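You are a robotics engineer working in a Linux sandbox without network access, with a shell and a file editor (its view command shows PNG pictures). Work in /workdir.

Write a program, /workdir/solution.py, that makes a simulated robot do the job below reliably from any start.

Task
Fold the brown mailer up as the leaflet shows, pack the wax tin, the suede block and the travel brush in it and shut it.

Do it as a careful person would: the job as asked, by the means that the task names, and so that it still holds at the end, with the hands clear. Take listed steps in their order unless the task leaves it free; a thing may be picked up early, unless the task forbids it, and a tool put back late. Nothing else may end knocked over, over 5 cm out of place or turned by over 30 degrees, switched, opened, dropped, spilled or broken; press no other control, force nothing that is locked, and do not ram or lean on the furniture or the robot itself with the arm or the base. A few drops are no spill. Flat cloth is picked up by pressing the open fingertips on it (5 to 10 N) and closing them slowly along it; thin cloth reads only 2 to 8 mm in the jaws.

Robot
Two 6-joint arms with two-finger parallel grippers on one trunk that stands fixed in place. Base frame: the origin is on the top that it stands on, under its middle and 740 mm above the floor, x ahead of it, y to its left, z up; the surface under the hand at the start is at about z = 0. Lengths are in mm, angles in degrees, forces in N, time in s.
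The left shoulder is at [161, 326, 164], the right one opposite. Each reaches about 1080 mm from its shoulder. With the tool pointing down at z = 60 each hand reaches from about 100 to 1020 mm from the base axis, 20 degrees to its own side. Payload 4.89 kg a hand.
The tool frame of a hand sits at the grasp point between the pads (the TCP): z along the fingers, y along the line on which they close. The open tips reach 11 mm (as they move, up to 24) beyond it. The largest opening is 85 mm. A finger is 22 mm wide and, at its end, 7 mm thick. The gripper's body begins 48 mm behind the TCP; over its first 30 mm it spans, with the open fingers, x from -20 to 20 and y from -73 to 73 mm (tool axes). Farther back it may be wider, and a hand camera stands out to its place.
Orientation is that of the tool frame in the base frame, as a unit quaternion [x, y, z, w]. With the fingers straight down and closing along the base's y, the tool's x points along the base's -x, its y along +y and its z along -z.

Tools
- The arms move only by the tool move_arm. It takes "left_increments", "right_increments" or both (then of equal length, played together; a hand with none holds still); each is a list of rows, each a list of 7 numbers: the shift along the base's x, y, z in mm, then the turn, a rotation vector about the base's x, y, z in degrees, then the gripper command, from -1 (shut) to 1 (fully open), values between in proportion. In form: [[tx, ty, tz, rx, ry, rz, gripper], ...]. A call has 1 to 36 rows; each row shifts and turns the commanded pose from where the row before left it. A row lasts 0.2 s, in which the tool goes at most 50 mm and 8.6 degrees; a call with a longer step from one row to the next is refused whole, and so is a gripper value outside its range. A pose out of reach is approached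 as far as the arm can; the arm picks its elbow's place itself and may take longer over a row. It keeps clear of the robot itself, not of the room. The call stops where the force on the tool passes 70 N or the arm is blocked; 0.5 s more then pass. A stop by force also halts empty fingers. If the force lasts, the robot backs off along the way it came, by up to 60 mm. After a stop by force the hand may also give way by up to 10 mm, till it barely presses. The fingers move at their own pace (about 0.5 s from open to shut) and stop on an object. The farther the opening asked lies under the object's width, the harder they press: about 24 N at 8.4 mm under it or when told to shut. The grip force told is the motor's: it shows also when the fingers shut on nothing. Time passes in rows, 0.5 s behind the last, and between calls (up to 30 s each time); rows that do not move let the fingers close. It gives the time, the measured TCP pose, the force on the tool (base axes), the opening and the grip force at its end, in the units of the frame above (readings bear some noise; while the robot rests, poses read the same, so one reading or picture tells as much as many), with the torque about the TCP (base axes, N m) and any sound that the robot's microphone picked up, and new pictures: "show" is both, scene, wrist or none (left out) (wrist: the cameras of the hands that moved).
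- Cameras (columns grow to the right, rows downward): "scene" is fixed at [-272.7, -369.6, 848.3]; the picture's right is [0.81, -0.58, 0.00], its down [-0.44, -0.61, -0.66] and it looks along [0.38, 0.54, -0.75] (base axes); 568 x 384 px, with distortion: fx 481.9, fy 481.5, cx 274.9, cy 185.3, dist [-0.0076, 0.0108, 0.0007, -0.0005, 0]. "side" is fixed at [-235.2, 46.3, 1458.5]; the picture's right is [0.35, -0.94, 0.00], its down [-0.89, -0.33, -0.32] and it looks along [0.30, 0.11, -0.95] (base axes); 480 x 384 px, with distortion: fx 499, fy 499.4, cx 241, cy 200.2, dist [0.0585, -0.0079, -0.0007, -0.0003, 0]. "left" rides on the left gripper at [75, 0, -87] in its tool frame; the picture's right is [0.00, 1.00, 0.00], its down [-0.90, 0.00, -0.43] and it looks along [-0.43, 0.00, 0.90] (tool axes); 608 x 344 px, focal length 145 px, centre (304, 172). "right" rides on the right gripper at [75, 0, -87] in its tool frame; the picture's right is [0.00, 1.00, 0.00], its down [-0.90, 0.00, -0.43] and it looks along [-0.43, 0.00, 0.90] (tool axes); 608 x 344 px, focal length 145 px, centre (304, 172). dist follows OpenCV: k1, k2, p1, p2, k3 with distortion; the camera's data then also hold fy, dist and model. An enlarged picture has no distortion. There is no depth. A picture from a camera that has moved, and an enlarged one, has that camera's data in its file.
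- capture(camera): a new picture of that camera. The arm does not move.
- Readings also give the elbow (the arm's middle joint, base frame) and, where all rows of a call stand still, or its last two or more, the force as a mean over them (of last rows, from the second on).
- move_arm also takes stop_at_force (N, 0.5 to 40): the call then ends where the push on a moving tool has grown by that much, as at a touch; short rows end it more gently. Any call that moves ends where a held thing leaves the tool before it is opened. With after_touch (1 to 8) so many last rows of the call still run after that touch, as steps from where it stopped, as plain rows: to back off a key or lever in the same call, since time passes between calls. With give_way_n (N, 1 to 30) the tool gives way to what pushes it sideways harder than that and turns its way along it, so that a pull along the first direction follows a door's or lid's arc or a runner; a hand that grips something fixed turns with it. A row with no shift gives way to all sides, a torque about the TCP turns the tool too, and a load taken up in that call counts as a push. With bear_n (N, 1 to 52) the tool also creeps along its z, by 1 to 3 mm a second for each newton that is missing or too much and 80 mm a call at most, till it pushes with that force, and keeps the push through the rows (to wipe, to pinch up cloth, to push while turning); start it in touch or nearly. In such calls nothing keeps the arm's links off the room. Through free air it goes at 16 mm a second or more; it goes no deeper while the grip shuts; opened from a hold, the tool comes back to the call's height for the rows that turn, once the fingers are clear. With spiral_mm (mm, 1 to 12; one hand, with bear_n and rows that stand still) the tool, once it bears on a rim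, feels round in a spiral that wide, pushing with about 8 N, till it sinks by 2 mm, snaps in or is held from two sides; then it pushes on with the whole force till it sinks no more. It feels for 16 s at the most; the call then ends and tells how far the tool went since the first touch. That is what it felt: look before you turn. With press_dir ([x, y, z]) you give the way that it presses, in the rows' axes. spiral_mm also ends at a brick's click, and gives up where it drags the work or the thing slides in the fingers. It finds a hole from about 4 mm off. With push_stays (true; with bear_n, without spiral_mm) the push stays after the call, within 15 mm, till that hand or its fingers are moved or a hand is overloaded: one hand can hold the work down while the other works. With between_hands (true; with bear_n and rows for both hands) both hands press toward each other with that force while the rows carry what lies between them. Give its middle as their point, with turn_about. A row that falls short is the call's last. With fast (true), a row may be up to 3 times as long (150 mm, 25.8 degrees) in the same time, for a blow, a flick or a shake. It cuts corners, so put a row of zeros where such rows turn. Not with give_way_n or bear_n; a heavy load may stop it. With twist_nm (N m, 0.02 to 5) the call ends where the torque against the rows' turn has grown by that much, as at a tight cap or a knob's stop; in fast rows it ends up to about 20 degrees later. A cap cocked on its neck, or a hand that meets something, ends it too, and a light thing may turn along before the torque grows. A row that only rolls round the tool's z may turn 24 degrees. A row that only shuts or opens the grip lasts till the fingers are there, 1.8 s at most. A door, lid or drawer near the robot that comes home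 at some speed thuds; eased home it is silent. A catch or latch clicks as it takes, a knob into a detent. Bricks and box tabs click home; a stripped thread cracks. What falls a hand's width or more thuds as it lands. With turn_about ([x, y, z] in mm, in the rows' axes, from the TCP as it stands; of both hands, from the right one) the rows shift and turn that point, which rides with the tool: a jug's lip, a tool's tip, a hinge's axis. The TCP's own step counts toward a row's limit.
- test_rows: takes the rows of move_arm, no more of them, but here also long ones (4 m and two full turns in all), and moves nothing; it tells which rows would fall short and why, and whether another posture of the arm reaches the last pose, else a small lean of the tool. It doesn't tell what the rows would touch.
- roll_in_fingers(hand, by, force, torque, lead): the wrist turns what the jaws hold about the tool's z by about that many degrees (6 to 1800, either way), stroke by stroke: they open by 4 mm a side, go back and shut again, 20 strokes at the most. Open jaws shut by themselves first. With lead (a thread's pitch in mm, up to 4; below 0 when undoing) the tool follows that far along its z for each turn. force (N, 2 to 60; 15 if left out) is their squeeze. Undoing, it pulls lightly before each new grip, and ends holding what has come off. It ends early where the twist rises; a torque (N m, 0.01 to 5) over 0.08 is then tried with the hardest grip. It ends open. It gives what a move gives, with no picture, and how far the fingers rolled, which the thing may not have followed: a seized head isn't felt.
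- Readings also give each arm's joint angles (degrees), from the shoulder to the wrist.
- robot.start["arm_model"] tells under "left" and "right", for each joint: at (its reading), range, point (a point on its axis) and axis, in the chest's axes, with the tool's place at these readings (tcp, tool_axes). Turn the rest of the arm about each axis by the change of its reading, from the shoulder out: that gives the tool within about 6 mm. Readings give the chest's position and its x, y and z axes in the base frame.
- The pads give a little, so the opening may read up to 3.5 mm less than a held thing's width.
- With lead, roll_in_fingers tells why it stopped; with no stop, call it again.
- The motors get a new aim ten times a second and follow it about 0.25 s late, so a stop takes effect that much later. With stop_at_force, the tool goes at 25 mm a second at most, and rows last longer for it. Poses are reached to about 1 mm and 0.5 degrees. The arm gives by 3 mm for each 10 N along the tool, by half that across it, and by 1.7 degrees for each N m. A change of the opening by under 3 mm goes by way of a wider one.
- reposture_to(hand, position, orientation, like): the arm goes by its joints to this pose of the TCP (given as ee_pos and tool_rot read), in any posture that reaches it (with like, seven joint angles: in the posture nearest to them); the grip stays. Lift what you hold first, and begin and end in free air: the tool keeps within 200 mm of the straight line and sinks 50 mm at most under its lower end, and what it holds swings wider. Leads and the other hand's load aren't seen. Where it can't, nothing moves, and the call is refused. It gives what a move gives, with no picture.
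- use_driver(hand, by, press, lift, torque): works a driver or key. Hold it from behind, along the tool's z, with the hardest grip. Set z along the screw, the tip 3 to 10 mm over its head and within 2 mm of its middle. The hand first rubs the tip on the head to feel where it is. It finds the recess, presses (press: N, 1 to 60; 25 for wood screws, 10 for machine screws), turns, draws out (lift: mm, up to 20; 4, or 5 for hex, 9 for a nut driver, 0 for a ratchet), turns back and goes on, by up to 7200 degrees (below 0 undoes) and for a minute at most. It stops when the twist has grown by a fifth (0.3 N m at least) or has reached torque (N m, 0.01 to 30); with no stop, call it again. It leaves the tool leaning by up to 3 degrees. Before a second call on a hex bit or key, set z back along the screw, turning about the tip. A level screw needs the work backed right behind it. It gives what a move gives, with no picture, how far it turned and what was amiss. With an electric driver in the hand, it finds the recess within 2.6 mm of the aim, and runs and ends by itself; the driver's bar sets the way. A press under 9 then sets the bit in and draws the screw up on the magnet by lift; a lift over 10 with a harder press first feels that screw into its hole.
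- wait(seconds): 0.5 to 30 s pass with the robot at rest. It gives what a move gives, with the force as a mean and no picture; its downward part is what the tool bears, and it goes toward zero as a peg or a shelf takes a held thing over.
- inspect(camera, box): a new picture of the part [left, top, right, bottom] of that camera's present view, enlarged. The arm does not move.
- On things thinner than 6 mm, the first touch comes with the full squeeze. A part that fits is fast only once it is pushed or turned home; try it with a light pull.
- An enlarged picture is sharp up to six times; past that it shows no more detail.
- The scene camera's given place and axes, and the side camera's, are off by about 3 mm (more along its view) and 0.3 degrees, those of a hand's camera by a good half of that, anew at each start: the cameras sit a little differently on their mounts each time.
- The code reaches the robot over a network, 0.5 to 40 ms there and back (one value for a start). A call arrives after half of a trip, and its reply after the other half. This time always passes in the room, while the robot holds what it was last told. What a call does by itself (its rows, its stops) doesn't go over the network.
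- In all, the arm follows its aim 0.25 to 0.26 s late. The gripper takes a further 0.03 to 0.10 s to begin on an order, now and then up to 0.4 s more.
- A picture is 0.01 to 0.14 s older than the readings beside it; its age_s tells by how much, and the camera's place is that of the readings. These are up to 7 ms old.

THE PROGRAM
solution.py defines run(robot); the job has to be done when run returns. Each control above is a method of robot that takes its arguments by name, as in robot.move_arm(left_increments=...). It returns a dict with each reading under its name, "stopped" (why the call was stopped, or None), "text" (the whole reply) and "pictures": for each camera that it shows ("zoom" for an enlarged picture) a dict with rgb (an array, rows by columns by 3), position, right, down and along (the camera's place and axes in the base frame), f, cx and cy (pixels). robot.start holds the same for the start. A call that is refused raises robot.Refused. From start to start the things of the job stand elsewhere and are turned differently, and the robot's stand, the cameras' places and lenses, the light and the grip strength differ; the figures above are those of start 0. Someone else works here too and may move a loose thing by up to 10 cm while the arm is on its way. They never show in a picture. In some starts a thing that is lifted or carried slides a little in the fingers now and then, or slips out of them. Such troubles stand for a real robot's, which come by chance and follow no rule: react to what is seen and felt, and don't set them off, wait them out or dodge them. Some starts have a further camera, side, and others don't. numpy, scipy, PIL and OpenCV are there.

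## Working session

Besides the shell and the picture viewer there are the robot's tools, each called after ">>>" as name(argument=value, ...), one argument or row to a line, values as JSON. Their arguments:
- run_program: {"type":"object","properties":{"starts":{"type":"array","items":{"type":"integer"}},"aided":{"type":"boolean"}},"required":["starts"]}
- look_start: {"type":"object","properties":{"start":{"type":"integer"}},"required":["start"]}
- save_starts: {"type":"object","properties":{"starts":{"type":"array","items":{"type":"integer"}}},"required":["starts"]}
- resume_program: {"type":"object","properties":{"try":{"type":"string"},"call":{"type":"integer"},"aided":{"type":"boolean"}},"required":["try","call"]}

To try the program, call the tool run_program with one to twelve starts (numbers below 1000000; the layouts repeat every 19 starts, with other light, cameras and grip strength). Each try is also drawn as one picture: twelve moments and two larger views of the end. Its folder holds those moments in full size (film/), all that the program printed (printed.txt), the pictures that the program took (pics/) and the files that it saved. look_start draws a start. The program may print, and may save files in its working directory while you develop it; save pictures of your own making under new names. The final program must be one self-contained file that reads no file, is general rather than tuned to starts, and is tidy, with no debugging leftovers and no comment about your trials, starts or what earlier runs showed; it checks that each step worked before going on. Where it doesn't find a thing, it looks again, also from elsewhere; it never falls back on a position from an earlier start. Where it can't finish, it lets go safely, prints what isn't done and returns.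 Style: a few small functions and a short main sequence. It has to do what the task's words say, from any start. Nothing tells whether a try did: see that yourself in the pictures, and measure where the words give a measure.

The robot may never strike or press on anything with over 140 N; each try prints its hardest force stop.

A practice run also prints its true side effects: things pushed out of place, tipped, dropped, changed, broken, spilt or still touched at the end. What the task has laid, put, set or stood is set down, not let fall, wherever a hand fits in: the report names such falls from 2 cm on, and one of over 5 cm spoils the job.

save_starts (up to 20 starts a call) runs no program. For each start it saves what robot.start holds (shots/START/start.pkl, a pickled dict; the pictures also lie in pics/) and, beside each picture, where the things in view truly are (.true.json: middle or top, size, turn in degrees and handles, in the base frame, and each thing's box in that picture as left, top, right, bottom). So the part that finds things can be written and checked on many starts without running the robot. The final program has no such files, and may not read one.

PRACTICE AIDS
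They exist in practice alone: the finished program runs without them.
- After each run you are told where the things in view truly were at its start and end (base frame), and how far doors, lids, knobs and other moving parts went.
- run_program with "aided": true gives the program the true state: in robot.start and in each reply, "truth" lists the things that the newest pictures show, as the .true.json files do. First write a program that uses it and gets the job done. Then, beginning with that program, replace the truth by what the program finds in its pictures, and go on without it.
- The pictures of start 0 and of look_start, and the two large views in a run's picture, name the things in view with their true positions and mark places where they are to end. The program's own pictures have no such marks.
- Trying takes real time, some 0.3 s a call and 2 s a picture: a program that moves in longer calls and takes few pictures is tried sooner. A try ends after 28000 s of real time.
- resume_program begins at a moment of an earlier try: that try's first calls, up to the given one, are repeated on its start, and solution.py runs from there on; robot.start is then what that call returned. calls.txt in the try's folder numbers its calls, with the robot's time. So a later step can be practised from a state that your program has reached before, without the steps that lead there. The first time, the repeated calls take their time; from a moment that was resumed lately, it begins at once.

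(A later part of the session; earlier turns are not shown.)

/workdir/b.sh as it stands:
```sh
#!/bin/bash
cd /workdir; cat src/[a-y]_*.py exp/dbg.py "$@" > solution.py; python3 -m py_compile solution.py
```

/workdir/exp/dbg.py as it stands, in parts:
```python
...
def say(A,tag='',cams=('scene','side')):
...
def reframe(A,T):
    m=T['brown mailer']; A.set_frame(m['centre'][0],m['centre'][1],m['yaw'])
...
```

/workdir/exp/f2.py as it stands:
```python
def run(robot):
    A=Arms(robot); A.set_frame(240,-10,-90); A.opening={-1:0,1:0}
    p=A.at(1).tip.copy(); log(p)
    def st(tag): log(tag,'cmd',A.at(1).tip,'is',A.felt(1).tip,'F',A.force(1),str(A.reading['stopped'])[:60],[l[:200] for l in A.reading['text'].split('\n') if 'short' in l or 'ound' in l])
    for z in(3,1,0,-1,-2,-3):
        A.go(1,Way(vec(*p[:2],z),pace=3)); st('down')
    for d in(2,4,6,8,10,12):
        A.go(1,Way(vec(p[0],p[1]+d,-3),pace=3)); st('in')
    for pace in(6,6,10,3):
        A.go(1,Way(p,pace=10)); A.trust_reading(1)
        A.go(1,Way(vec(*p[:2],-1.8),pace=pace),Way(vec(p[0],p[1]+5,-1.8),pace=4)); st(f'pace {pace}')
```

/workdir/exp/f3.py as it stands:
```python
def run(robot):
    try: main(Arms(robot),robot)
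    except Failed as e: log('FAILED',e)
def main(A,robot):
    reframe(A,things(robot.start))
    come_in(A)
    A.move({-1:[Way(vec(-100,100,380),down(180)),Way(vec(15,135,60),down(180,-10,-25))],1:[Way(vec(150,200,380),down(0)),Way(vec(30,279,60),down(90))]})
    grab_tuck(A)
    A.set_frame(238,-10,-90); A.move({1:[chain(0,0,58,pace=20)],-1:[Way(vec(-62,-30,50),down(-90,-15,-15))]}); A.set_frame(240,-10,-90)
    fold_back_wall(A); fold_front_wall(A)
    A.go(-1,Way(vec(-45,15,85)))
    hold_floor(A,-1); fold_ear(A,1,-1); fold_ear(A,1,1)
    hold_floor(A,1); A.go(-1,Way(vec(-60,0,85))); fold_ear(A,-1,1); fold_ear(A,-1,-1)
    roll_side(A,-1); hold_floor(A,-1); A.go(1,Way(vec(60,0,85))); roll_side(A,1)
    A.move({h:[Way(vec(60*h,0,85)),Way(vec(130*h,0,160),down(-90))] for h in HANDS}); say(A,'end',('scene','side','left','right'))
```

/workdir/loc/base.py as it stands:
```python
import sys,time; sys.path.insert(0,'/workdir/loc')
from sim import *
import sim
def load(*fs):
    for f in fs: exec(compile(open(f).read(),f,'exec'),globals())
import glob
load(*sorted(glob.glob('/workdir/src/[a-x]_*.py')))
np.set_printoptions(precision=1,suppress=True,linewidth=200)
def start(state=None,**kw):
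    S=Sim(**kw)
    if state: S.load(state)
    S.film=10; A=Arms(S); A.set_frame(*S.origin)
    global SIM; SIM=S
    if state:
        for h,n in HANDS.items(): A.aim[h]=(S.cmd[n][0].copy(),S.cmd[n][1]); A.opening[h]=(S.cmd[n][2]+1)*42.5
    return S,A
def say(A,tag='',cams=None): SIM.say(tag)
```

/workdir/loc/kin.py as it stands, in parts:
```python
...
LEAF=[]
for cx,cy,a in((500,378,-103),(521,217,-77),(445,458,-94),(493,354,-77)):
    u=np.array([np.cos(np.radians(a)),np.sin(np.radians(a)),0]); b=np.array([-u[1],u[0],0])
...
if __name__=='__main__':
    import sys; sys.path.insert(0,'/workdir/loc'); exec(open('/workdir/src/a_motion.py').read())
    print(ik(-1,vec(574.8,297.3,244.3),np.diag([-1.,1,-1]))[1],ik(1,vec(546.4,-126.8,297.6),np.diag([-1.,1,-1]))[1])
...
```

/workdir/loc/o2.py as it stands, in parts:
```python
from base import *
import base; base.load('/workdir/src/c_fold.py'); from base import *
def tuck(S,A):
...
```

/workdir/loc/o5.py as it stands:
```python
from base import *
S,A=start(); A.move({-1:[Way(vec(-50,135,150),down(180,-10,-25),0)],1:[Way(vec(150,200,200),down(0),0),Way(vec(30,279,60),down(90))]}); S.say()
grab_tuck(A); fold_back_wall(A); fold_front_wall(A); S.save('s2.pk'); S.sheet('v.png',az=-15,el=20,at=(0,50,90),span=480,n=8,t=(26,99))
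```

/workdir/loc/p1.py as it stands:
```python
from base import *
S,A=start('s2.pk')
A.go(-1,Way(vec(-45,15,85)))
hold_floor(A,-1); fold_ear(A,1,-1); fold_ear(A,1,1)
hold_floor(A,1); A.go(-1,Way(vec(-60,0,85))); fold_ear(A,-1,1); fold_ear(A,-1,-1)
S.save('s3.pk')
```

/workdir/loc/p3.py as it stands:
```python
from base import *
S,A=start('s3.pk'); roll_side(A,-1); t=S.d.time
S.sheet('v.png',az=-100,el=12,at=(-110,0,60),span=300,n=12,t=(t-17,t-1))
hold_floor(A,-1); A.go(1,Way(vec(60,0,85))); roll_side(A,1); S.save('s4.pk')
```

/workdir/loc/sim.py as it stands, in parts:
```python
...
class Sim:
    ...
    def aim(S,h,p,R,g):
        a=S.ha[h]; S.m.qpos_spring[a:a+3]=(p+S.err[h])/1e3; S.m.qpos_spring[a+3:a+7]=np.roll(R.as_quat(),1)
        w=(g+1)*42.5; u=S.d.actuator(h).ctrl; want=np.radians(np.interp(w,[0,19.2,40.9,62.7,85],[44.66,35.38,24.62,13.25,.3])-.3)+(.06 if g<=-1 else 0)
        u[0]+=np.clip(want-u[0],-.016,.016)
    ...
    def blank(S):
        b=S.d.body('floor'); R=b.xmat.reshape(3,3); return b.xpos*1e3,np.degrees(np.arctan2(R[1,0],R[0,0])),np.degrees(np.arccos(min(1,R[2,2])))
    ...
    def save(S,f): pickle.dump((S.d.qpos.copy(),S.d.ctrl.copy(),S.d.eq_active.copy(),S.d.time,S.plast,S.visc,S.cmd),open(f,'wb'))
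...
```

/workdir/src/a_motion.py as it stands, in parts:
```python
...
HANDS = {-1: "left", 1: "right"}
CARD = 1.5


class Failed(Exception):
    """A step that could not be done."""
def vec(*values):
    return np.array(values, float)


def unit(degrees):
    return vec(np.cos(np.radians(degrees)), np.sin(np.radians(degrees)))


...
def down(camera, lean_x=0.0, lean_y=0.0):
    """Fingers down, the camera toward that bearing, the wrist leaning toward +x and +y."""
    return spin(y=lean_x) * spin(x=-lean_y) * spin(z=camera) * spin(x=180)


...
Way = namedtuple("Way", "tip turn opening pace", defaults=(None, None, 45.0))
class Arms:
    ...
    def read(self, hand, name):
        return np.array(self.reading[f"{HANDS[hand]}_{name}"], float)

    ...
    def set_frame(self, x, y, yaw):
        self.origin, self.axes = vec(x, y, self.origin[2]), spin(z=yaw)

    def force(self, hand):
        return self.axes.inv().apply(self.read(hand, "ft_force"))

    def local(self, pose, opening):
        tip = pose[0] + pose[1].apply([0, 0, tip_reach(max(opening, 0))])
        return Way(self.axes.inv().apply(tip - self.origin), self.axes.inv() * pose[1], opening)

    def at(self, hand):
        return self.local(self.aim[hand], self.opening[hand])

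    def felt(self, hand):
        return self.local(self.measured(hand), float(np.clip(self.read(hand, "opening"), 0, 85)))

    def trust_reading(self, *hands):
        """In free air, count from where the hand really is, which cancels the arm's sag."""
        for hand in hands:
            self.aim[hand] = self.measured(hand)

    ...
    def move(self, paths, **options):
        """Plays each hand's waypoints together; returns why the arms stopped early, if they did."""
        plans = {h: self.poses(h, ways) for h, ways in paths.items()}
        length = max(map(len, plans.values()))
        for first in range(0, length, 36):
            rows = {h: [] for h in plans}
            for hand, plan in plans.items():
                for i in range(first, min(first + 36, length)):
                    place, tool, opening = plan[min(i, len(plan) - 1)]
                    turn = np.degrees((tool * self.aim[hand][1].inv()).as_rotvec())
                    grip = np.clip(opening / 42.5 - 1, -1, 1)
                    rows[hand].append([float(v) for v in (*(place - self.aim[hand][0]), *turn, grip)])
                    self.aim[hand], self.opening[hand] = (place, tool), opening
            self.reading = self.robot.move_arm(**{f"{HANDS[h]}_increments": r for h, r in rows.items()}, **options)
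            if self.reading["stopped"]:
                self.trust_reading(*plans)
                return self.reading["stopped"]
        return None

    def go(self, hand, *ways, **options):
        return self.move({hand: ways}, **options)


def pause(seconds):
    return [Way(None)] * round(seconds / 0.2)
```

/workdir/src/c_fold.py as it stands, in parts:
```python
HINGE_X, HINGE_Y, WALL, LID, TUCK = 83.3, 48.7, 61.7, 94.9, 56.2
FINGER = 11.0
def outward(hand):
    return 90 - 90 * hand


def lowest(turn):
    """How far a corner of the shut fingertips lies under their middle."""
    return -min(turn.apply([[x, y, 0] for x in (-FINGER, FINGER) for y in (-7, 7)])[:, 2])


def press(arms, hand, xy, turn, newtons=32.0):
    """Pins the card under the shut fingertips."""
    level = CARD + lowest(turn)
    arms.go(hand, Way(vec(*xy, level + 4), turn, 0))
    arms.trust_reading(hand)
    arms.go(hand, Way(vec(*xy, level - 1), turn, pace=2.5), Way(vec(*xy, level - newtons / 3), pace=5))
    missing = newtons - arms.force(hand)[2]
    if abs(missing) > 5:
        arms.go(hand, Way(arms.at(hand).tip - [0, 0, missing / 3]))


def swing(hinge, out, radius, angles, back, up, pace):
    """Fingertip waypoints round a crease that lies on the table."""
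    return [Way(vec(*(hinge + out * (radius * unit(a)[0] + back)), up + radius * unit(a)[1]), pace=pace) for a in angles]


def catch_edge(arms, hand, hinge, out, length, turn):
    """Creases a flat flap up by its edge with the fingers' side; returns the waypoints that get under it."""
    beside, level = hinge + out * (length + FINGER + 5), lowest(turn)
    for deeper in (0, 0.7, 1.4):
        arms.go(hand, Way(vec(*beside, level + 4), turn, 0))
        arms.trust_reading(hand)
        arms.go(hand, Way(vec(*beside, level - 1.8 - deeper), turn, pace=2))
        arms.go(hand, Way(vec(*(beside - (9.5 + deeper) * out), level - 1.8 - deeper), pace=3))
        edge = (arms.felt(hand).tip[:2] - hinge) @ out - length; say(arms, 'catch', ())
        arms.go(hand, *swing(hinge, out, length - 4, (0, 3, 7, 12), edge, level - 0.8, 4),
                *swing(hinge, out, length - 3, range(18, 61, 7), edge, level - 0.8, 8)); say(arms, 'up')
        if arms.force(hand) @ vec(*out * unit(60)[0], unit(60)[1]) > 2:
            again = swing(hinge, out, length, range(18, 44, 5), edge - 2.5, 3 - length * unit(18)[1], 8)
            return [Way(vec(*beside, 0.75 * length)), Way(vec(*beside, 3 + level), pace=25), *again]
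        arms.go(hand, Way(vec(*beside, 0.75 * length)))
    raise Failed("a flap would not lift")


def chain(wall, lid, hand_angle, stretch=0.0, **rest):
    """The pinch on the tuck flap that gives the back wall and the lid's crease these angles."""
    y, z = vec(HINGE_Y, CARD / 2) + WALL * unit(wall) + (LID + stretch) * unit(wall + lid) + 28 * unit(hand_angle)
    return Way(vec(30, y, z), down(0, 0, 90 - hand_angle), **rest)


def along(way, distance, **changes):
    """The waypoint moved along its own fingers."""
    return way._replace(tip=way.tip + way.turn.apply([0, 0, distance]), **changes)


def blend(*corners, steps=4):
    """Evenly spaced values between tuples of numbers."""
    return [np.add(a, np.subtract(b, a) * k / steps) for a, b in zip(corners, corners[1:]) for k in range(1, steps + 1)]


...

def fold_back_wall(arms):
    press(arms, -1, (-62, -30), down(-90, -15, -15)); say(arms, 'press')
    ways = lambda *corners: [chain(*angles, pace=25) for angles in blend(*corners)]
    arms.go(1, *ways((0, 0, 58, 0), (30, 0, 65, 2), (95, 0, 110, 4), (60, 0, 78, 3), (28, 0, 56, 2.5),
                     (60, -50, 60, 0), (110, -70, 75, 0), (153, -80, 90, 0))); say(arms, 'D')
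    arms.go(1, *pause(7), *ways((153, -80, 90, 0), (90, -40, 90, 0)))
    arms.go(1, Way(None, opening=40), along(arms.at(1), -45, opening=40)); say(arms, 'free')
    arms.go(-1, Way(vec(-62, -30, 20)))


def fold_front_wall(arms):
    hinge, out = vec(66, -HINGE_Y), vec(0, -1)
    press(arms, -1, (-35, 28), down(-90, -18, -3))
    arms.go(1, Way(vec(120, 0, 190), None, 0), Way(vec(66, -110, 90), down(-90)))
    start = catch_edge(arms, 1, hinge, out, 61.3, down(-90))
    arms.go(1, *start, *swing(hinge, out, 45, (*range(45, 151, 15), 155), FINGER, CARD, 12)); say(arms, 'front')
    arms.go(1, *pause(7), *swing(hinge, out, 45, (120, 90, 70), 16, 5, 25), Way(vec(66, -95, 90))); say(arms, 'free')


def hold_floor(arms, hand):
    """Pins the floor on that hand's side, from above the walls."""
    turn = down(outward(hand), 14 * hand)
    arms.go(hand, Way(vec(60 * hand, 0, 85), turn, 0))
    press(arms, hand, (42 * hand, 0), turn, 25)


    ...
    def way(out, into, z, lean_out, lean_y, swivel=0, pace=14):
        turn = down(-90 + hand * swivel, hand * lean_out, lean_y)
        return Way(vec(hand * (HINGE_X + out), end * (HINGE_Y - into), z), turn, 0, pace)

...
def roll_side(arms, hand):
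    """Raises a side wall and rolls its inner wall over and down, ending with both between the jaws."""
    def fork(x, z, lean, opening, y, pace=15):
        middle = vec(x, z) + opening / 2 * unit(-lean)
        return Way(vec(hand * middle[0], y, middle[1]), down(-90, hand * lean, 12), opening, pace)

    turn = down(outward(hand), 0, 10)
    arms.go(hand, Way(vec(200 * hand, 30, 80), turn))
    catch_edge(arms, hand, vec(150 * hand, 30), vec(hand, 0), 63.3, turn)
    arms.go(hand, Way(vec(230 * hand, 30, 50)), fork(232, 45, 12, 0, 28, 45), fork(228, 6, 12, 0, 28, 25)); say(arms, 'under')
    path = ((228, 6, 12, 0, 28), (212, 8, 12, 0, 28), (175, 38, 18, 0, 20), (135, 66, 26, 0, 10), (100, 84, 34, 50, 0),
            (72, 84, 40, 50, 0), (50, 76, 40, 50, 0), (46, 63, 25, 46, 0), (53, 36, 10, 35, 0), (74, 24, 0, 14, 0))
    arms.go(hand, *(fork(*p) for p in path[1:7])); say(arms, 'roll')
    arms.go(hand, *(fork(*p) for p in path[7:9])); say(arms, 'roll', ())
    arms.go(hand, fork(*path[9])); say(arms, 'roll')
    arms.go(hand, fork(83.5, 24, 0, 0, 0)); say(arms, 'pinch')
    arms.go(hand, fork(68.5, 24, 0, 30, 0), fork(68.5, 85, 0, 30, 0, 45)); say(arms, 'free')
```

>>> run_program(
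  starts=[10],
  aided=true,
)

```text
start 10: the program ran to its end; ended at 82 s after 58 calls; force stops 3, the hardest at 70 N; side effects: care box is still touched; picture: runs/017_start10/film.png
truly, at the start (base frame, mm): brown mailer middle [200.0, 42.0, 1.0], turned -90.0 degrees; wax tin middle [120.0, -162.0, 9.0], turned -101.0 degrees; brown mailer inside top [204.0, 42.0, 2.0], turned -90.0 degrees; suede block middle [181.0, 374.0, 8.0], turned 127.0 degrees; travel brush middle [28.0, -180.0, 11.0], turned -127.0 degrees; mailer leaflet middle [475.0, 472.0, 133.0], turned -90.0 degrees; brown mailer right lid wing middle [358.0, -58.0, 1.0], turned to 0.0 degrees (shut 90.0, open 0.0); brown mailer tuck flap middle [433.0, 42.0, 1.0], turned to -0.0 degrees (shut 90.0, open 0.0); brown mailer left lid wing middle [358.0, 143.0, 1.0], turned to 0.0 degrees (shut 90.0, open 0.0); brown mailer lid middle [358.0, 42.0, 1.0], turned to -0.0 degrees (shut 90.0, open 0.0); brown mailer right back ear middle [277.0, -62.0, 1.0], turned to 0.0 degrees (shut 90.0, open 0.0); brown mailer left back ear middle [278.0, 147.0, 1.0], turned to 0.0 degrees (shut 90.0, open 0.0); brown mailer back wall middle [279.0, 42.0, 1.0], turned to -0.0 degrees (shut 90.0, open 0.0)
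truly, at the end (base frame, mm): brown mailer middle [242.0, -11.0, 1.0], turned -87.0 degrees; wax tin middle [120.0, -162.0, 9.0], turned -101.0 degrees; brown mailer inside top [246.0, -11.0, 2.0], turned -87.0 degrees; suede block middle [181.0, 374.0, 8.0], turned 127.0 degrees; travel brush middle [28.0, -180.0, 11.0], turned -127.0 degrees; brown mailer back wall middle [316.0, -8.0, 19.0], turned to 34.6 degrees (shut 90.0, open 0.0); brown mailer left back ear middle [310.0, 97.0, 18.0], turned to 0.3 degrees (shut 90.0, open 0.0); brown mailer left outer wall middle [237.0, 106.0, 1.0], turned to 0.0 degrees (shut 90.0, open 0.0); brown mailer right front ear middle [169.0, -119.0, 2.0], turned to 0.2 degrees (shut 90.0, open 0.0); brown mailer front wall middle [163.0, -15.0, 2.0], turned to 1.2 degrees (shut 90.0, open 0.0); brown mailer lid middle [358.0, -6.0, 81.0], turned to 35.3 degrees (shut 90.0, open 0.0); brown mailer left wall top middle [236.0, 139.0, 1.0], turned to -0.0 degrees (shut 90.0, open 0.0); brown mailer left lid wing middle [353.0, 95.0, 81.0], turned to 0.3 degrees (shut 90.0, open 0.0); brown mailer left front ear middle [160.0, 90.0, 2.0], turned to 0.4 degrees (shut 90.0, open 0.0); brown mailer left inner wall middle [234.0, 172.0, 1.0], turned to -0.0 degrees (shut 90.0, open 0.0); brown mailer right back ear middle [319.0, -112.0, 18.0], turned to 0.3 degrees (shut 90.0, open 0.0)
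truly, parts that move: brown mailer right lid wing turns from 90 (shut) to 0 (open) degrees: 0 at the start, 0 to 0.4 on the way, 0.3 at the end; brown mailer tuck flap turns from 90 (shut) to 0 (open) degrees: -0 at the start, -38.8 to 98.8 on the way, 5.6 at the end; brown mailer left lid wing turns from 90 (shut) to 0 (open) degrees: 0 at the start, 0 to 0.3 on the way, 0.3 at the end; brown mailer lid turns from 90 (shut) to 0 (open) degrees: -0 at the start, -0 to 73.9 on the way, 35.3 at the end; brown mailer right back ear turns from 90 (shut) to 0 (open) degrees: 0 at the start, 0 to 0.3 on the way, 0.3 at the end; brown mailer left back ear turns from 90 (shut) to 0 (open) degrees: 0 at the start, 0 to 0.3 on the way, 0.3 at the end; brown mailer back wall turns from 90 (shut) to 0 (open) degrees: -0 at the start, -0.1 to 55 on the way, 34.6 at the end; brown mailer right outer wall turns from 90 (shut) to 0 (open) degrees: -0 at the start, -0 to 0.2 on the way, 0 at the end
```

```bash
cd /workdir; cat $(ls -d runs/*|tail -1)/log.txt
```

```text
press t=10.0  |l32
catch t=13.2  |l33 |r F[-2.  10.5  0.4] e[0.4 5.1 2.8]
up t=16.2 [200 42 1 -90 0] tuck=58 |l33 |r F[-0.1  4.9  6.3] e[0.1 3.  3.1]
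tuck t=19.8 [200 42 1 -90 0] tuck=99 |l32 |r F[-0.6  3.4 -1.2] e[-0.4  2.1 -0.1]
pinch t=26.4  |l32 |r F[ 1.4 -3.2  0.8] e[ 1.  -0.8 -1.3] o1.9
press t=33.3 [238 -11 1 -90 0] tuck=57 |l31 o1.9
D t=42.1 [237 -11 1 -91 0] tuck=-39 lid=74 back=55 |l33 |r F[-4.   1.2  1. ] e[0.8 0.2 0.6] o1.9
free t=52.0 [239 -11 1 -90 0] tuck=6 back=36 lid=35 |l34 o39.7
catch t=63.5  |l F[-0.3  1.2  5. ] e[ 0.6  0.6 11.7] STOP stopped in row 4 (right hand): the force on the tool passed its limit at 70 N (the readings are from after the stop); the commanded pose is now the measured one
up t=66.6 [241 -11 1 -88 0] back=35 lid=35 tuck=6 |l F[0.2 0.4 4.5] e[ 0.4  0.4 11.7]
catch t=70.5  STOP stopped in row 4 (right hand): the force on the tool passed its limit at 70 N (the readings are from after the stop); the commanded pose is now the measured one
up t=73.6 [242 -11 1 -87 0] back=35 lid=35
catch t=77.9  STOP stopped in row 4 (right hand): the force on the tool passed its limit at 70 N (the readings are from after the stop); the commanded pose is now the measured one
up t=81.1 [242 -11 1 -87 0] back=35 lid=35
FAILED a flap would not lift
```

```bash
cd /workdir; python3 - <<'E'
s=open('src/a_motion.py').read()
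s=s.replace("self.trust_reading(*plans)\n","self.trust_reading(*HANDS)\n")
s=s.replace('''    def local(self, pose''','''    def stretch_way(self, hand):
        """The level direction in which that arm stretches out."""
        reach = self.aim[hand][0][:2] - [PAN_X, -hand * PAN_Y]
        bearing = np.arctan2(reach[1], reach[0]) - hand * np.arcsin(min(1, 133 / np.linalg.norm(reach)))
        return self.axes.inv().apply([np.cos(bearing), np.sin(bearing), 0])[:2]

    def local(self, pose''').replace("CARD = 1.5\n","PAN_X, PAN_Y = 60.0, 420.0\nCARD = 1.5\n")
open('src/a_motion.py','w').write(s)
s=open('src/c_fold.py').read()
s=s.replace('''    missing = newtons - arms.force(hand)[2]
    if abs(missing) > 5:
        arms.go(hand, Way(arms.at(hand).tip - [0, 0, missing / 3]))
''','''    bear(arms, hand, newtons)


def bear(arms, hand, newtons):
    """Brings a pressing hand to that force."""
    for _ in range(3):
        missing = newtons - arms.force(hand)[2]
        if abs(missing) < 5:
            return
        arms.go(hand, Way(arms.at(hand).tip - [0, 0, missing / 3], pace=4))
''')
a=s.index("def catch_edge"); b=s.index("def chain")
s=s[:a]+'''def catch_edge(arms, hand, hinge, out, length, turn):
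    """Creases a flat flap up by its edge with the fingers' side; returns the waypoints that get under it."""
    beside, level, hold = hinge + out * (length + FINGER + 5), lowest(turn), arms.force(-hand)[2]
    arms.go(hand, Way(vec(*beside, level + 12), turn, 0))
    # Friction digs the tips in when they slide away from the shoulder, and lifts them the other way.
    stretch, across = arms.stretch_way(hand), vec(out[1], -out[0])
    aslant = across * np.sign(across @ stretch) * np.clip(4 - 12 * out @ stretch, 0, 10)
    for deeper in (0, 0.6, 1.2):
        low = level - 1.2 - 2 * out @ stretch - deeper
        arms.go(hand, Way(vec(*(beside + aslant), level + 4)))
        arms.trust_reading(hand)
        arms.go(hand, Way(vec(*(beside + aslant), low), turn, pace=2))
        arms.go(hand, Way(vec(*(beside - (9 + deeper) * out), low), pace=3))
        edge = (arms.felt(hand).tip[:2] - hinge) @ out - length; say(arms, 'catch', ())
        bear(arms, -hand, hold)
        arms.go(hand, *swing(hinge, out, length - 4, (0, 3, 7, 12), edge, low + 0.6, 4),
                *swing(hinge, out, length - 3.5, range(18, 61, 7), edge, level - 0.8, 8)); say(arms, 'up')
        if arms.force(hand) @ vec(*out * unit(60)[0], unit(60)[1]) > 1.5:
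            again = swing(hinge, out, length, range(18, 44, 5), edge - 2.5, 3 - length * unit(18)[1], 8)
            return [Way(vec(*beside, 0.75 * length)), Way(vec(*beside, 3 + level), pace=25), *again]
        arms.go(hand, Way(vec(*beside, 0.75 * length)))
    raise Failed("a flap would not lift")


'''+s[b:]
a=s.index("def fold_back_wall"); b=s.index("def fold_front_wall")
s=s[:a]+'''def fold_back_wall(arms):
    press(arms, -1, (0, -24), down(-90, -17, -15), 38); look(arms, 'press')
    ways = lambda *corners: [chain(*angles, pace=22) for angles in blend(*corners)]
    arms.go(1, *ways((0, 0, 58, 0), (25, 0, 65, 4), (60, 0, 85, 5), (100, 0, 115, 5.5))); say(arms, 'A')
    arms.go(1, *ways((100, 0, 115, 5), (60, 0, 78, 3), (20, 0, 56, 2))); say(arms, 'B')
    arms.go(1, *ways((20, 0, 56, 2), (55, -50, 58, 0), (110, -70, 75, 0), (155, -80, 90, 0))); say(arms, 'D')
    arms.go(1, *pause(7), *ways((155, -80, 90, 0), (90, -40, 90, 0)))
    arms.go(1, Way(None, opening=40), along(arms.at(1), -45, opening=40)); say(arms, 'free')
    arms.go(-1, Way(vec(0, -24, 20)))


'''+s[b:]
open('src/c_fold.py','w').write(s)
open('exp/dbg.py','a').write('''def look(A,tag):
    T=say(A,tag)
    if 'brown mailer' in T: reframe(A,T)
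''')
open('loc/base.py','a').write('''def look(A,tag):
    SIM.say(tag); p,y,t=SIM.blank(); A.set_frame(p[0],p[1],y)
''')
s=open('exp/f3.py').read().replace("A.set_frame(238,-10,-90); ","A.set_frame(240,-10,-90); ")
open('exp/f3.py','w').write(s)
E
./b.sh exp/f3.py; cd loc; python3 o5.py | cut -c1-200
```

```text
 t=5.5 [240.0 -10.0 -0.0 -90.0 0]  |  !Rleaf=18
press t=8.3 [240.0 -10.0 0.1 -90.0 0]  | L.pad>lid:31 !Rleaf=18
catch t=12.3 [240.0 -10.0 0.0 -90.0 0]  | L.pad>lid:31 R.pad>table:7 R.pad>tuck:3 !Rleaf=3
up t=15.2 [239.9 -9.9 0.1 -90.0 0] tuck=62 | R.pad>table:5 L.pad>lid:31 R.pad>tuck:5 !Rleaf=5
catch t=19.2 [239.9 -9.9 0.1 -90.0 0] tuck=30 | L.pad>lid:31 R.pad>tuck:1 R.pad>table:11 !Rleaf=3
up t=22.1 [239.9 -9.9 0.1 -90.0 0] tuck=63 | R.pad>table:6 L.pad>lid:31 R.pad>tuck:1 !Rleaf=5
catch t=26.3 [239.9 -9.9 0.1 -90.0 0] tuck=31 | L.pad>lid:31 R.pad>tuck:1 R.pad>table:8 !Rleaf=3
up t=29.4 [239.9 -9.9 0.1 -90.0 0] tuck=63 | R.pad>table:7 L.pad>lid:31 R.pad>tuck:0 !Rleaf=5Traceback (most recent call last):
  File "/workdir/loc/o5.py", line 3, in <module>
    grab_tuck(A); fold_back_wall(A); fold_front_wall(A); S.save('s2.pk'); S.sheet('v.png',az=-15,el=20,at=(0,50,90),span=480,n=8,t=(26,99))
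    ~~~~~~~~~^^^
  File "/workdir/src/c_fold.py", line 80, in grab_tuck
    arms.go(1, *catch_edge(arms, 1, hinge, out, TUCK, down(90)), Way(vec(30, hinge[1] + 6, 25), pace=10)); say(arms, 'tuck')
                ~~~~~~~~~~^^^^^^^^^^^^^^^^^^^^^^^^^^^^^^^^^^^^^
  File "/workdir/src/c_fold.py", line 58, in catch_edge
    raise Failed("a flap would not lift")
base.Failed: a flap would not lift
```

```bash
cd /workdir; python3 - <<'E'
s=open('src/c_fold.py').read()
a=s.index("        arms.go(hand, *swing(hinge, out, length - 4,"); b=s.index("            again = ")
s=s[:a]+'''        arms.go(hand, *swing(hinge, out, length - 4, (0, 3, 7, 12), edge, low + 0.6, 4)); say(arms, 'lift', ())
        if arms.force(hand)[:2] @ out > 2.2:
            arms.go(hand, *swing(hinge, out, length - 3.5, range(18, 61, 7), edge, level - 0.8, 8)); say(arms, 'up')
'''+s[b:]
s=s.replace("        arms.go(hand, Way(vec(*beside, 0.75 * length)))\n    raise","        arms.go(hand, Way(vec(*beside, 15)))\n    raise")
open('src/c_fold.py','w').write(s)
s=open('loc/kin.py').read().replace("(521,217,-77),","")
open('loc/kin.py','w').write(s)
E
./b.sh exp/f3.py; cd loc; python3 o5.py | cut -c1-200; python3 p1.py | grep free | tail -1;  python3 p3.py | grep -E '!|free' | sed 's/lid=-50 tuck=39//'
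```

```text
 t=5.5 [240.0 -10.0 -0.0 -90.0 0]  | 
press t=8.3 [240.0 -10.0 0.1 -90.0 0]  | L.pad>lid:31
catch t=12.3 [240.0 -10.0 0.0 -90.0 0]  | L.pad>lid:31 R.pad>table:7 R.pad>tuck:3
lift t=13.8 [239.9 -9.9 0.0 -90.0 0] tuck=9 | R.pad>table:5 L.pad>lid:31 R.pad>tuck:5
up t=15.7 [239.8 -9.9 0.1 -90.0 0] tuck=62 | L.pad>lid:31 R.pad>tuck:5
tuck t=19.2 [239.8 -9.9 0.0 -90.0 0] tuck=100 | L.pad>lid:31 R.pad>tuck:1
pinch t=24.6 [239.8 -9.9 0.1 -90.0 0] tuck=58 | L.pad>lid:31 R.pad>tuck:11
press t=29.7 [239.9 -9.9 -0.0 -90.0 0] tuck=58 | L.pad>lid:31 R.pad>tuck:10 L.pad>floor:38
A t=34.2 [239.9 -9.9 1.2 -90.0 1] back=95 lid=6 tuck=13 | L.pad>floor:39 R.pad>tuck:15
B t=37.9 [239.9 -9.9 -0.0 -90.0 0] back=26 lid=-10 tuck=40 | L.pad>floor:38 R.pad>tuck:10
D t=42.4 [239.9 -9.9 -0.0 -90.0 0] back=155 lid=-81 tuck=16 beR=-20 beL=-20 | L.pad>floor:38 R.pad>tuck:11
free t=52.9 [239.9 -9.9 -0.0 -90.0 0] back=88 lid=-50 tuck=41 beR=-8 beL=-8 | L.pad>floor:38 R.pad>tuck:11
catch t=63.9 [240.9 -10.1 -0.0 -89.3 0] back=88 lid=-50 tuck=41 beR=-8 beL=-8 | L.pad>floor:37 R.pad>table:3 R.pad>front:5
lift t=65.4 [241.6 -10.1 -0.0 -88.9 0] front=15 back=88 lid=-50 tuck=41 beR=-8 beL=-8 | R.pad>table:1 L.pad>floor:43 R.pad>front:6
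up t=67.3 [241.6 -10.1 -0.0 -88.8 0] front=61 back=88 lid=-50 tuck=41 beR=-8 beL=-8 | L.pad>floor:32 R.pad>front:5
front t=71.6 [241.6 -10.1 -0.0 -88.8 0] front=152 back=88 lid=-50 tuck=41 feR=-3 beR=-8 feL=-3 beL=-8 | L.pad>floor:32 R.pad>front:4
free t=80.8 [241.6 -10.1 -0.0 -88.8 0] front=90 back=88 lid=-50 tuck=41 beR=-8 beL=-8 | L.pad>floor:32 R.pad>front:4
free t=135.9 [241.4 -9.2 -0.0 -90.2 0] front=78 back=71 lid=-51 tuck=40 feR=96 beR=92 feL=95 beL=92 | R.pad>floor:10 L.pad>feL:2 L.finger>feL:1
free t=157.7 [241.1 -10.1 -0.0 -90.0 0] front=78 back=71 lid=-51 tuck=40 feR=96 beR=92 feL=88 beL=89 oL=89 tL=83 iL=96 | R.pad>floor:10 L.pad>oL:8 L.pad>iL:10Traceback (most recent call last):
  File "/workdir/loc/p3.py", line 4, in <module>
    hold_floor(A,-1); A.go(1,Way(vec(60,0,85))); roll_side(A,1); S.save('s4.pk')
                                                 ~~~~~~~~~^^^^^
  File "/workdir/src/c_fold.py", line 142, in roll_side
    catch_edge(arms, hand, vec(150 * hand, 30), vec(hand, 0), 63.3, turn)
    ~~~~~~~~~~^^^^^^^^^^^^^^^^^^^^^^^^^^^^^^^^^^^^^^^^^^^^^^^^^^^^^^^^^^^
  File "/workdir/src/c_fold.py", line 58, in catch_edge
    raise Failed("a flap would not lift")
base.Failed: a flap would not lift
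```

```bash
cd /workdir; python3 - <<'E'
s=open('src/c_fold.py').read()
s=s.replace("Way(vec(66, -110, 90), down(-90)))\n    start = catch_edge(arms, 1, hinge, out, 61.3, down(-90))","Way(vec(60, -110, 90), down(-90)))\n    start = catch_edge(arms, 1, vec(24, -HINGE_Y), out, 61.3, down(-90))")
s=s.replace("press(arms, -1, (-35, 28), down(-90, -18, -3))","press(arms, -1, (-30, 28), down(-90, -18, -3), 38)")
s=s.replace("(155, -80, 90, 0)","(153, -80, 90, 0)")
open('src/c_fold.py','w').write(s)
E
cd loc; python3 o5.py | cut -c1-200 | tail -5; python3 p1.py | grep free | tail -1;  python3 p3.py 2>&1| grep -E '!|free|catch|lift ' | sed 's/lid=-5. tuck=4.//'
```

```text
catch t=63.5 [240.5 -10.0 -0.0 -89.6 0] back=87 lid=-50 tuck=41 | L.pad>floor:44 R.pad>table:5 R.pad>front:4 !Rmast=-6
lift t=65.0 [240.7 -10.0 -0.0 -89.5 0] front=13 back=87 lid=-50 tuck=41 | R.pad>table:1 L.pad>floor:37 R.pad>front:7 !Rmast=8
up t=66.9 [240.7 -10.0 -0.0 -89.5 0] front=62 back=87 lid=-50 tuck=41 | L.pad>floor:37 R.pad>front:7 !Rmast=11
front t=71.8 [240.7 -10.0 -0.0 -89.5 0] front=153 back=87 lid=-50 tuck=41 feR=-5 feL=-5 | L.pad>floor:37 R.pad>front:4 !Rmast=1
free t=81.0 [240.8 -10.0 -0.0 -89.5 0] front=90 back=87 lid=-50 tuck=41 | L.pad>floor:37 R.pad>front:5
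free t=136.1 [238.6 -9.5 -0.0 -91.0 0] front=82 back=70 lid=-51 tuck=41 feR=96 beR=96 wR=2 feL=94 beL=93 | R.pad>floor:10 L.pad>feL:2 L.finger>feL:1
catch t=143.1 [238.4 -9.7 -0.0 -90.9 0] front=82 back=70  feR=96 beR=96 wR=2 feL=94 beL=93 | R.pad>floor:14 L.pad>table:4 L.pad>iL:5
lift t=144.8 [238.4 -10.1 -0.0 -90.8 0] front=82 back=70  feR=96 beR=96 wR=2 feL=94 beL=93 tL=4 iL=8 | L.pad>table:2 R.pad>floor:10 L.pad>iL:8
free t=157.9 [238.3 -10.1 -0.0 -90.8 0] front=82 back=69  feR=96 beR=96 wR=2 feL=89 beL=89 oL=89 tL=88 iL=91 | R.pad>floor:10 L.pad>oL:18 L.pad>iL:11
catch t=169.6 [238.0 -9.5 -0.0 -90.9 0] front=82 back=69  feR=96 beR=96 wR=2 oR=12 tR=-11 iR=-13 feL=89 beL=89 oL=89 tL=88 iL=91 | R.pad>floor:10 L.pad>floor:14 R.pad>table:7 R.pad>iR:7
lift t=171.3 [238.0 -9.5 -0.0 -90.9 0] front=82 back=69  feR=96 beR=96 wR=2 oR=25 tR=-18 iR=-20 feL=89 beL=89 oL=89 tL=88 iL=91 | R.pad>table:4 L.pad>floor:10 R.pad>iR:2
catch t=175.1 [238.0 -9.5 -0.0 -90.9 0] front=82 back=69  feR=96 beR=96 wR=2 oR=13 tR=-12 iR=-14 feL=89 beL=89 oL=89 tL=88 iL=91 | L.pad>floor:10 R.pad>iR:2 R.pad>table:8
lift t=176.8 [238.0 -9.5 -0.0 -90.9 0] front=82 back=69  feR=96 beR=96 wR=2 oR=25 tR=-19 iR=-21 feL=89 beL=89 oL=89 tL=88 iL=91 | R.pad>table:5 L.pad>floor:10 R.pad>iR:3
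catch t=180.8 [238.0 -9.5 -0.0 -90.9 0] front=82 back=69  feR=96 beR=96 wR=2 oR=13 tR=-13 iR=-14 feL=89 beL=89 oL=89 tL=88 iL=91 | L.pad>floor:10 R.pad>iR:4 R.pad>table:9
lift t=182.5 [238.0 -9.5 -0.0 -90.9 0] front=82 back=69  feR=96 beR=96 wR=2 oR=25 tR=-19 iR=-21 feL=89 beL=89 oL=89 tL=88 iL=91 | R.pad>table:7 L.pad>floor:10 R.pad>iR:3
    catch_edge(arms, hand, vec(150 * hand, 30), vec(hand, 0), 63.3, turn)
  File "/workdir/src/c_fold.py", line 58, in catch_edge
```

```bash
cd /workdir; python3 - <<'E'
s=open('src/c_fold.py').read()
s=s.replace("vec(24, -HINGE_Y)","vec(54, -HINGE_Y)")
s=s.replace('''    turn = down(outward(hand), 0, 10)
    arms.go(hand, Way(vec(200 * hand, 30, 80), turn))
    catch_edge(arms, hand, vec(150 * hand, 30), vec(hand, 0), 63.3, turn)
    arms.go(hand, Way(vec(230 * hand, 30, 50)), fork(232, 45, 12, 0, 28, 45), fork(228, 6, 12, 0, 28, 25)); say(arms, 'under')
''','''    turn, over = down(outward(hand), 0, 12), down(outward(-hand), -14 * hand, -4)
    arms.move({hand: [Way(arms.at(hand).tip * [1, 1, 0] + [0, 0, 85]), Way(vec(230 * hand, 22, 85), turn, 0)],
               -hand: [Way(arms.at(-hand).tip * [1, 1, 0] + [0, 0, 85]), *pause(0.6), Way(vec(122 * hand, -8, 85), over, 0)]})
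    press(arms, -hand, (122 * hand, -8), over)
    catch_edge(arms, hand, vec(150 * hand, 22), vec(hand, 0), 63.3, turn)
    arms.move({hand: [Way(vec(230 * hand, 22, 50)), fork(232, 45, 12, 0, 28, 45)], -hand: [*pause(0.6), Way(vec(122 * hand, -8, 85))]})
    hold_floor(arms, -hand)
    arms.go(hand, fork(228, 6, 12, 0, 28, 25)); say(arms, 'under')
''')
s=s.replace("    press(arms, hand, (42 * hand, 0), turn, 25)","    press(arms, hand, (42 * hand, 0), turn, 25); look(arms, 'hold')")
open('src/c_fold.py','w').write(s)
s=open('exp/f3.py').read().replace("roll_side(A,-1); hold_floor(A,-1); A.go(1,Way(vec(60,0,85))); roll_side(A,1)","roll_side(A,-1); roll_side(A,1)")
open('exp/f3.py','w').write(s)
E
cd loc; cat > p3.py <<'E'
from base import *
S,A=start('s3.pk'); roll_side(A,-1); roll_side(A,1); S.save('s4.pk')
E
python3 o5.py | cut -c1-200 | tail -1; python3 p1.py | grep free | tail -1;  python3 p3.py 2>&1| grep -E '!|free|catch|lift |hold' | sed 's/lid=-5. tuck=4.//'; cd ..; ./b.sh exp/f3.py
```

```text
free t=80.6 [241.1 -10.0 -0.0 -89.2 0] front=90 back=87 lid=-50 tuck=41 | L.pad>floor:37 R.pad>front:5
free t=135.7 [239.1 -9.5 -0.0 -90.5 0] front=82 back=70 lid=-51 tuck=41 feR=95 beR=97 wR=8 feL=94 beL=93 | R.pad>floor:10 L.pad>feL:2 L.finger>feL:1
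catch t=145.3 [239.1 -9.5 0.0 -90.5 0] front=82 back=70  feR=95 beR=97 wR=8 feL=94 beL=93 | R.pad>floor:10 R.pad>oL:32 L.pad>table:4 L.pad>iL:9
lift t=147.0 [239.0 -9.6 0.0 -90.5 0] front=82 back=70  feR=95 beR=97 wR=8 feL=94 beL=93 tL=4 iL=7 | L.pad>table:2 R.pad>oL:32 L.pad>iL:9
hold t=155.7 [239.0 -9.7 -0.0 -90.6 0] front=82 back=70  feR=95 beR=97 wR=8 feL=94 beL=93 iL=28 | R.pad>oL:32 L.pad>iL:10 R.pad>floor:10
free t=164.3 [239.0 -9.7 -0.0 -90.6 0] front=82 back=69  feR=95 beR=97 wR=8 feL=89 beL=89 oL=89 tL=88 iL=91 | R.pad>floor:10 L.pad>oL:7 L.pad>iL:10
catch t=174.4 [238.9 -9.7 0.0 -90.6 0] front=82 back=69  feR=95 beR=97 wR=8 feL=89 beL=89 oL=89 tL=89 iL=91 | R.pad>floor:10 L.pad>oR:32 R.pad>table:5 R.pad>iR:8
lift t=176.1 [238.8 -9.6 0.0 -90.6 0] front=82 back=69  feR=95 beR=97 wR=8 tR=4 iR=7 feL=89 beL=89 oL=89 tL=89 iL=91 | R.pad>table:2 L.pad>oR:32 R.pad>iR:9
hold t=184.8 [238.8 -9.5 -0.0 -90.5 0] front=82 back=69  feR=95 beR=97 wR=8 iR=28 feL=89 beL=89 oL=89 tL=89 iL=91 | L.pad>oR:32 R.pad>iR:10 L.pad>floor:10
free t=193.4 [238.8 -9.5 -0.0 -90.5 0] front=81 back=69  feR=89 beR=89 wR=8 oR=89 tR=89 iR=91 feL=89 beL=89 oL=89 tL=89 iL=91 | L.pad>floor:10 R.pad>oR:8 R.pad>iR:9
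```

>>> run_program(
  starts=[10],
  aided=true,
)

```text
start 10: the program ran to its end; ended at 178 s after 124 calls; force stops 4, the hardest at 76 N; side effects: care box left side is still touched; picture: runs/018_start10/film.png
truly, at the start (base frame, mm): brown mailer middle [200.0, 42.0, 1.0], turned -90.0 degrees; wax tin middle [120.0, -162.0, 9.0], turned -101.0 degrees; brown mailer inside top [204.0, 42.0, 2.0], turned -90.0 degrees; suede block middle [181.0, 374.0, 8.0], turned 127.0 degrees; travel brush middle [28.0, -180.0, 11.0], turned -127.0 degrees; mailer leaflet middle [475.0, 472.0, 133.0], turned -90.0 degrees; brown mailer right lid wing middle [358.0, -58.0, 1.0], turned to 0.0 degrees (shut 90.0, open 0.0); brown mailer tuck flap middle [433.0, 42.0, 1.0], turned to -0.0 degrees (shut 90.0, open 0.0); brown mailer left lid wing middle [358.0, 143.0, 1.0], turned to 0.0 degrees (shut 90.0, open 0.0); brown mailer lid middle [358.0, 42.0, 1.0], turned to -0.0 degrees (shut 90.0, open 0.0); brown mailer right back ear middle [277.0, -62.0, 1.0], turned to 0.0 degrees (shut 90.0, open 0.0); brown mailer left back ear middle [278.0, 147.0, 1.0], turned to 0.0 degrees (shut 90.0, open 0.0); brown mailer back wall middle [279.0, 42.0, 1.0], turned to -0.0 degrees (shut 90.0, open 0.0)
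truly, at the end (base frame, mm): brown mailer middle [249.0, 42.0, 1.0], turned -65.0 degrees; wax tin middle [137.0, -219.0, 9.0], turned -98.0 degrees; travel brush middle [28.0, -180.0, 11.0], turned -127.0 degrees; brown mailer left outer wall middle [200.0, 149.0, 1.0], turned to 0.3 degrees (shut 90.0, open 0.0); brown mailer left wall top middle [186.0, 179.0, 1.0], turned to 0.8 degrees (shut 90.0, open 0.0); brown mailer left front ear middle [154.0, 113.0, 29.0], turned to -12.2 degrees (shut 90.0, open 0.0); brown mailer left inner wall middle [172.0, 208.0, 1.0], turned to -0.6 degrees (shut 90.0, open 0.0); brown mailer left back ear middle [261.0, 163.0, 28.0], turned to -12.5 degrees (shut 90.0, open 0.0); brown mailer front wall middle [201.0, 21.0, 32.0], turned to 82.9 degrees (shut 90.0, open 0.0); brown mailer left lid wing middle [304.0, 179.0, 86.0], turned to 0.3 degrees (shut 90.0, open 0.0); brown mailer back wall middle [301.0, 66.0, 31.0], turned to 73.2 degrees (shut 90.0, open 0.0); brown mailer lid middle [345.0, 87.0, 86.0], turned to -41.1 degrees (shut 90.0, open 0.0); brown mailer right front ear middle [254.0, -67.0, 32.0], turned to 31.8 degrees (shut 90.0, open 0.0); brown mailer tuck flap middle [389.0, 108.0, 138.0], turned to 40.6 degrees (shut 90.0, open 0.0); brown mailer right back ear middle [348.0, -26.0, 29.0], turned to -12.4 degrees (shut 90.0, open 0.0); brown mailer right outer wall middle [298.0, -64.0, 2.0], turned to 0.3 degrees (shut 90.0, open 0.0)
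truly, parts that move: brown mailer right lid wing turns from 90 (shut) to 0 (open) degrees: 0 at the start, 0 to 0.4 on the way, 0.3 at the end; brown mailer tuck flap turns from 90 (shut) to 0 (open) degrees: -0 at the start, -0 to 99.9 on the way, 40.6 at the end; brown mailer left lid wing turns from 90 (shut) to 0 (open) degrees: 0 at the start, 0 to 0.3 on the way, 0.3 at the end; brown mailer lid turns from 90 (shut) to 0 (open) degrees: -0 at the start, -74.7 to 4.4 on the way, -41.1 at the end; brown mailer right back ear turns from 90 (shut) to 0 (open) degrees: 0 at the start, -19.1 to 0.3 on the way, -12.4 at the end; brown mailer left back ear turns from 90 (shut) to 0 (open) degrees: 0 at the start, -19.1 to 0.3 on the way, -12.5 at the end; brown mailer back wall turns from 90 (shut) to 0 (open) degrees: -0 at the start, -0.1 to 148.2 on the way, 73.2 at the end; brown mailer right outer wall turns from 90 (shut) to 0 (open) degrees: -0 at the start, -0 to 1.1 on the way, 0.3 at the end
```

```bash
cd /workdir; cat $(ls -d runs/*|tail -1)/log.txt
```

```text
press t=10.0  |l30
catch t=13.9  |l30 |r F[-2.4  9.3  2. ] e[-0.   4.6  2.8]
lift t=15.4  |l30 |r F[-1.8  9.5 -0.4] e[0.2 3.9 2.4]
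up t=17.4 [200 42 1 -90 0] tuck=58 |l30 |r F[1.4 7.1 7.6] e[0.1 3.1 3.5]
tuck t=21.0 [200 42 1 -90 0] tuck=100 |l30 |r F[-0.2  3.8 -0.6] e[0.5 1.5 0.4]
pinch t=27.9  |l30 |r F[-1.4 -1.3  0.1] e[-0.2 -0.6 -0.7] o1.9
press t=34.9 [241 -12 1 -90 0] tuck=58 |l36 o1.9
A t=39.6 [242 -13 2 -90 2] tuck=13 front=2 back=96 lid=4 |l38 |r F[-1.1  1.2 -4.6] e[-0.4  0.2 -3.6] o1.9
B t=43.4 [242 -13 1 -90 0] tuck=36 back=20 |l37 |r F[-2.  -4.  -1.5] e[-0.1 -0.8 -1.6] o1.9
D t=47.7 [241 -13 1 -90 0] tuck=18 back=148 lid=-75 beL=-19 beR=-19 |l37 |r F[-0.4  2.6 10. ] e[0.2 0.9 4.9] o1.9
free t=58.1 [241 -13 1 -90 0] back=82 tuck=41 beL=-13 lid=-40 beR=-13 |l36 o40.1
catch t=70.6  |l38 |r F[-2.3 -6.4  0.2] e[-0.4 -1.8  0.3]
lift t=72.2  |l39 |r F[ 3.9 -7.4 -0.3] e[ 0.7 -2.3 -1. ]
up t=74.1 [244 -14 1 -88 0] back=81 beL=-13 front=60 lid=-40 beR=-13 tuck=41 |l38 |r F[-1.4 -2.9  0.9] e[ 1.  -1.2  0.2]
front t=78.7 [244 -14 1 -88 0] back=81 feR=-19 front=148 beL=-13 feL=-19 beR=-13 lid=-40 |l38 |r F[ 0.7 -4.7 10.4] e[-0.6  0.2  3.3]
free t=88.1 [244 -14 1 -88 0] back=81 beL=-12 front=88 lid=-40 feL=-12 feR=-12 beR=-12 tuck=41 |l37
hold t=94.7 [242 -13 1 -88 0] front=88 back=80 beL=-12 feR=-12 lid=-40 beR=-12 tuck=41 |l25
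ear t=98.0 [251 -5 1 -83 0] front=90 back=78 beL=-12 beR=-12 lid=-41 |l F[-0.5 -0.4  4. ] e[ 0. -0. -0.] STOP stopped in row 6 (left hand): the force on the tool passed its limit at 70 N (the readings are from after the stop); the commanded pose is now the measured one
free t=102.4 [259 24 1 -71 0] front=88 back=75 feL=-12 beL=-12 lid=-41 beR=-12 |l F[-1.1 -0.1  2.5] e[0.2 0.1 0. ]
ear t=111.5 [251 41 1 -66 0] front=92 back=74 beR=-12 feL=-12 beL=-12 lid=-41 |l F[-1.9  3.   3.6] e[-0.1  0.7  0.4] |r F[ 6.6 -7.8 27.3] e[-0.6 -0.8  9.3]
free t=115.8 [251 41 1 -66 0] front=88 back=74 feL=-12 beR=-12 beL=-12 lid=-41 |l F[-3.6 -0.3  8.7] e[0.2 0.4 0.1]
hold t=124.7 [249 42 2 -65 1] front=93 feR=33 back=73 feL=-12 beR=-12 beL=-12 lid=-41 |l F[ 0.8 -0.5  1.9] e[-0.   0.   0.4] |r21
ear t=128.9 [249 42 2 -65 1] beL=-12 feR=33 front=92 beR=-12 |r22 ~left hand out of reach, approached as far as the arm can: row 1 (row 1: the arm would meet the robot's body; short by 11.0 mm and 3.0 degrees)
free t=131.8 [249 42 2 -65 1] beL=-12 feR=33 front=92 beR=-12 |r22 ~left hand out of reach, approached as far as the arm can: row 11 (row 11: the arm would meet the robot's body; short by 8.0 mm and 0.0 degrees)
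ear t=133.3 [249 42 2 -65 1] beL=-12 feR=33 front=92 beR=-12 |r22 ~left hand out of reach, approached as far as the arm can: row 1 (row 1: the arm would meet the robot's body; short by 12.0 mm and 7.0 degrees)
free t=136.5 [249 42 2 -65 1] feR=33 beL=-12 front=92 beR=-12 |r22 ~left hand out of reach, approached as far as the arm can: row 13 (row 13: the arm would meet the robot's body; short by 12.0 mm and 6.0 degrees)
catch t=156.7  |r F[-0.9  0.1  2. ] e[-0.  -0.1 -0. ]
lift t=160.5  |r26
catch t=167.4  |r27
lift t=169.3  |r28
catch t=175.7  |r26
lift t=177.6  |r26
FAILED a flap would not lift
```

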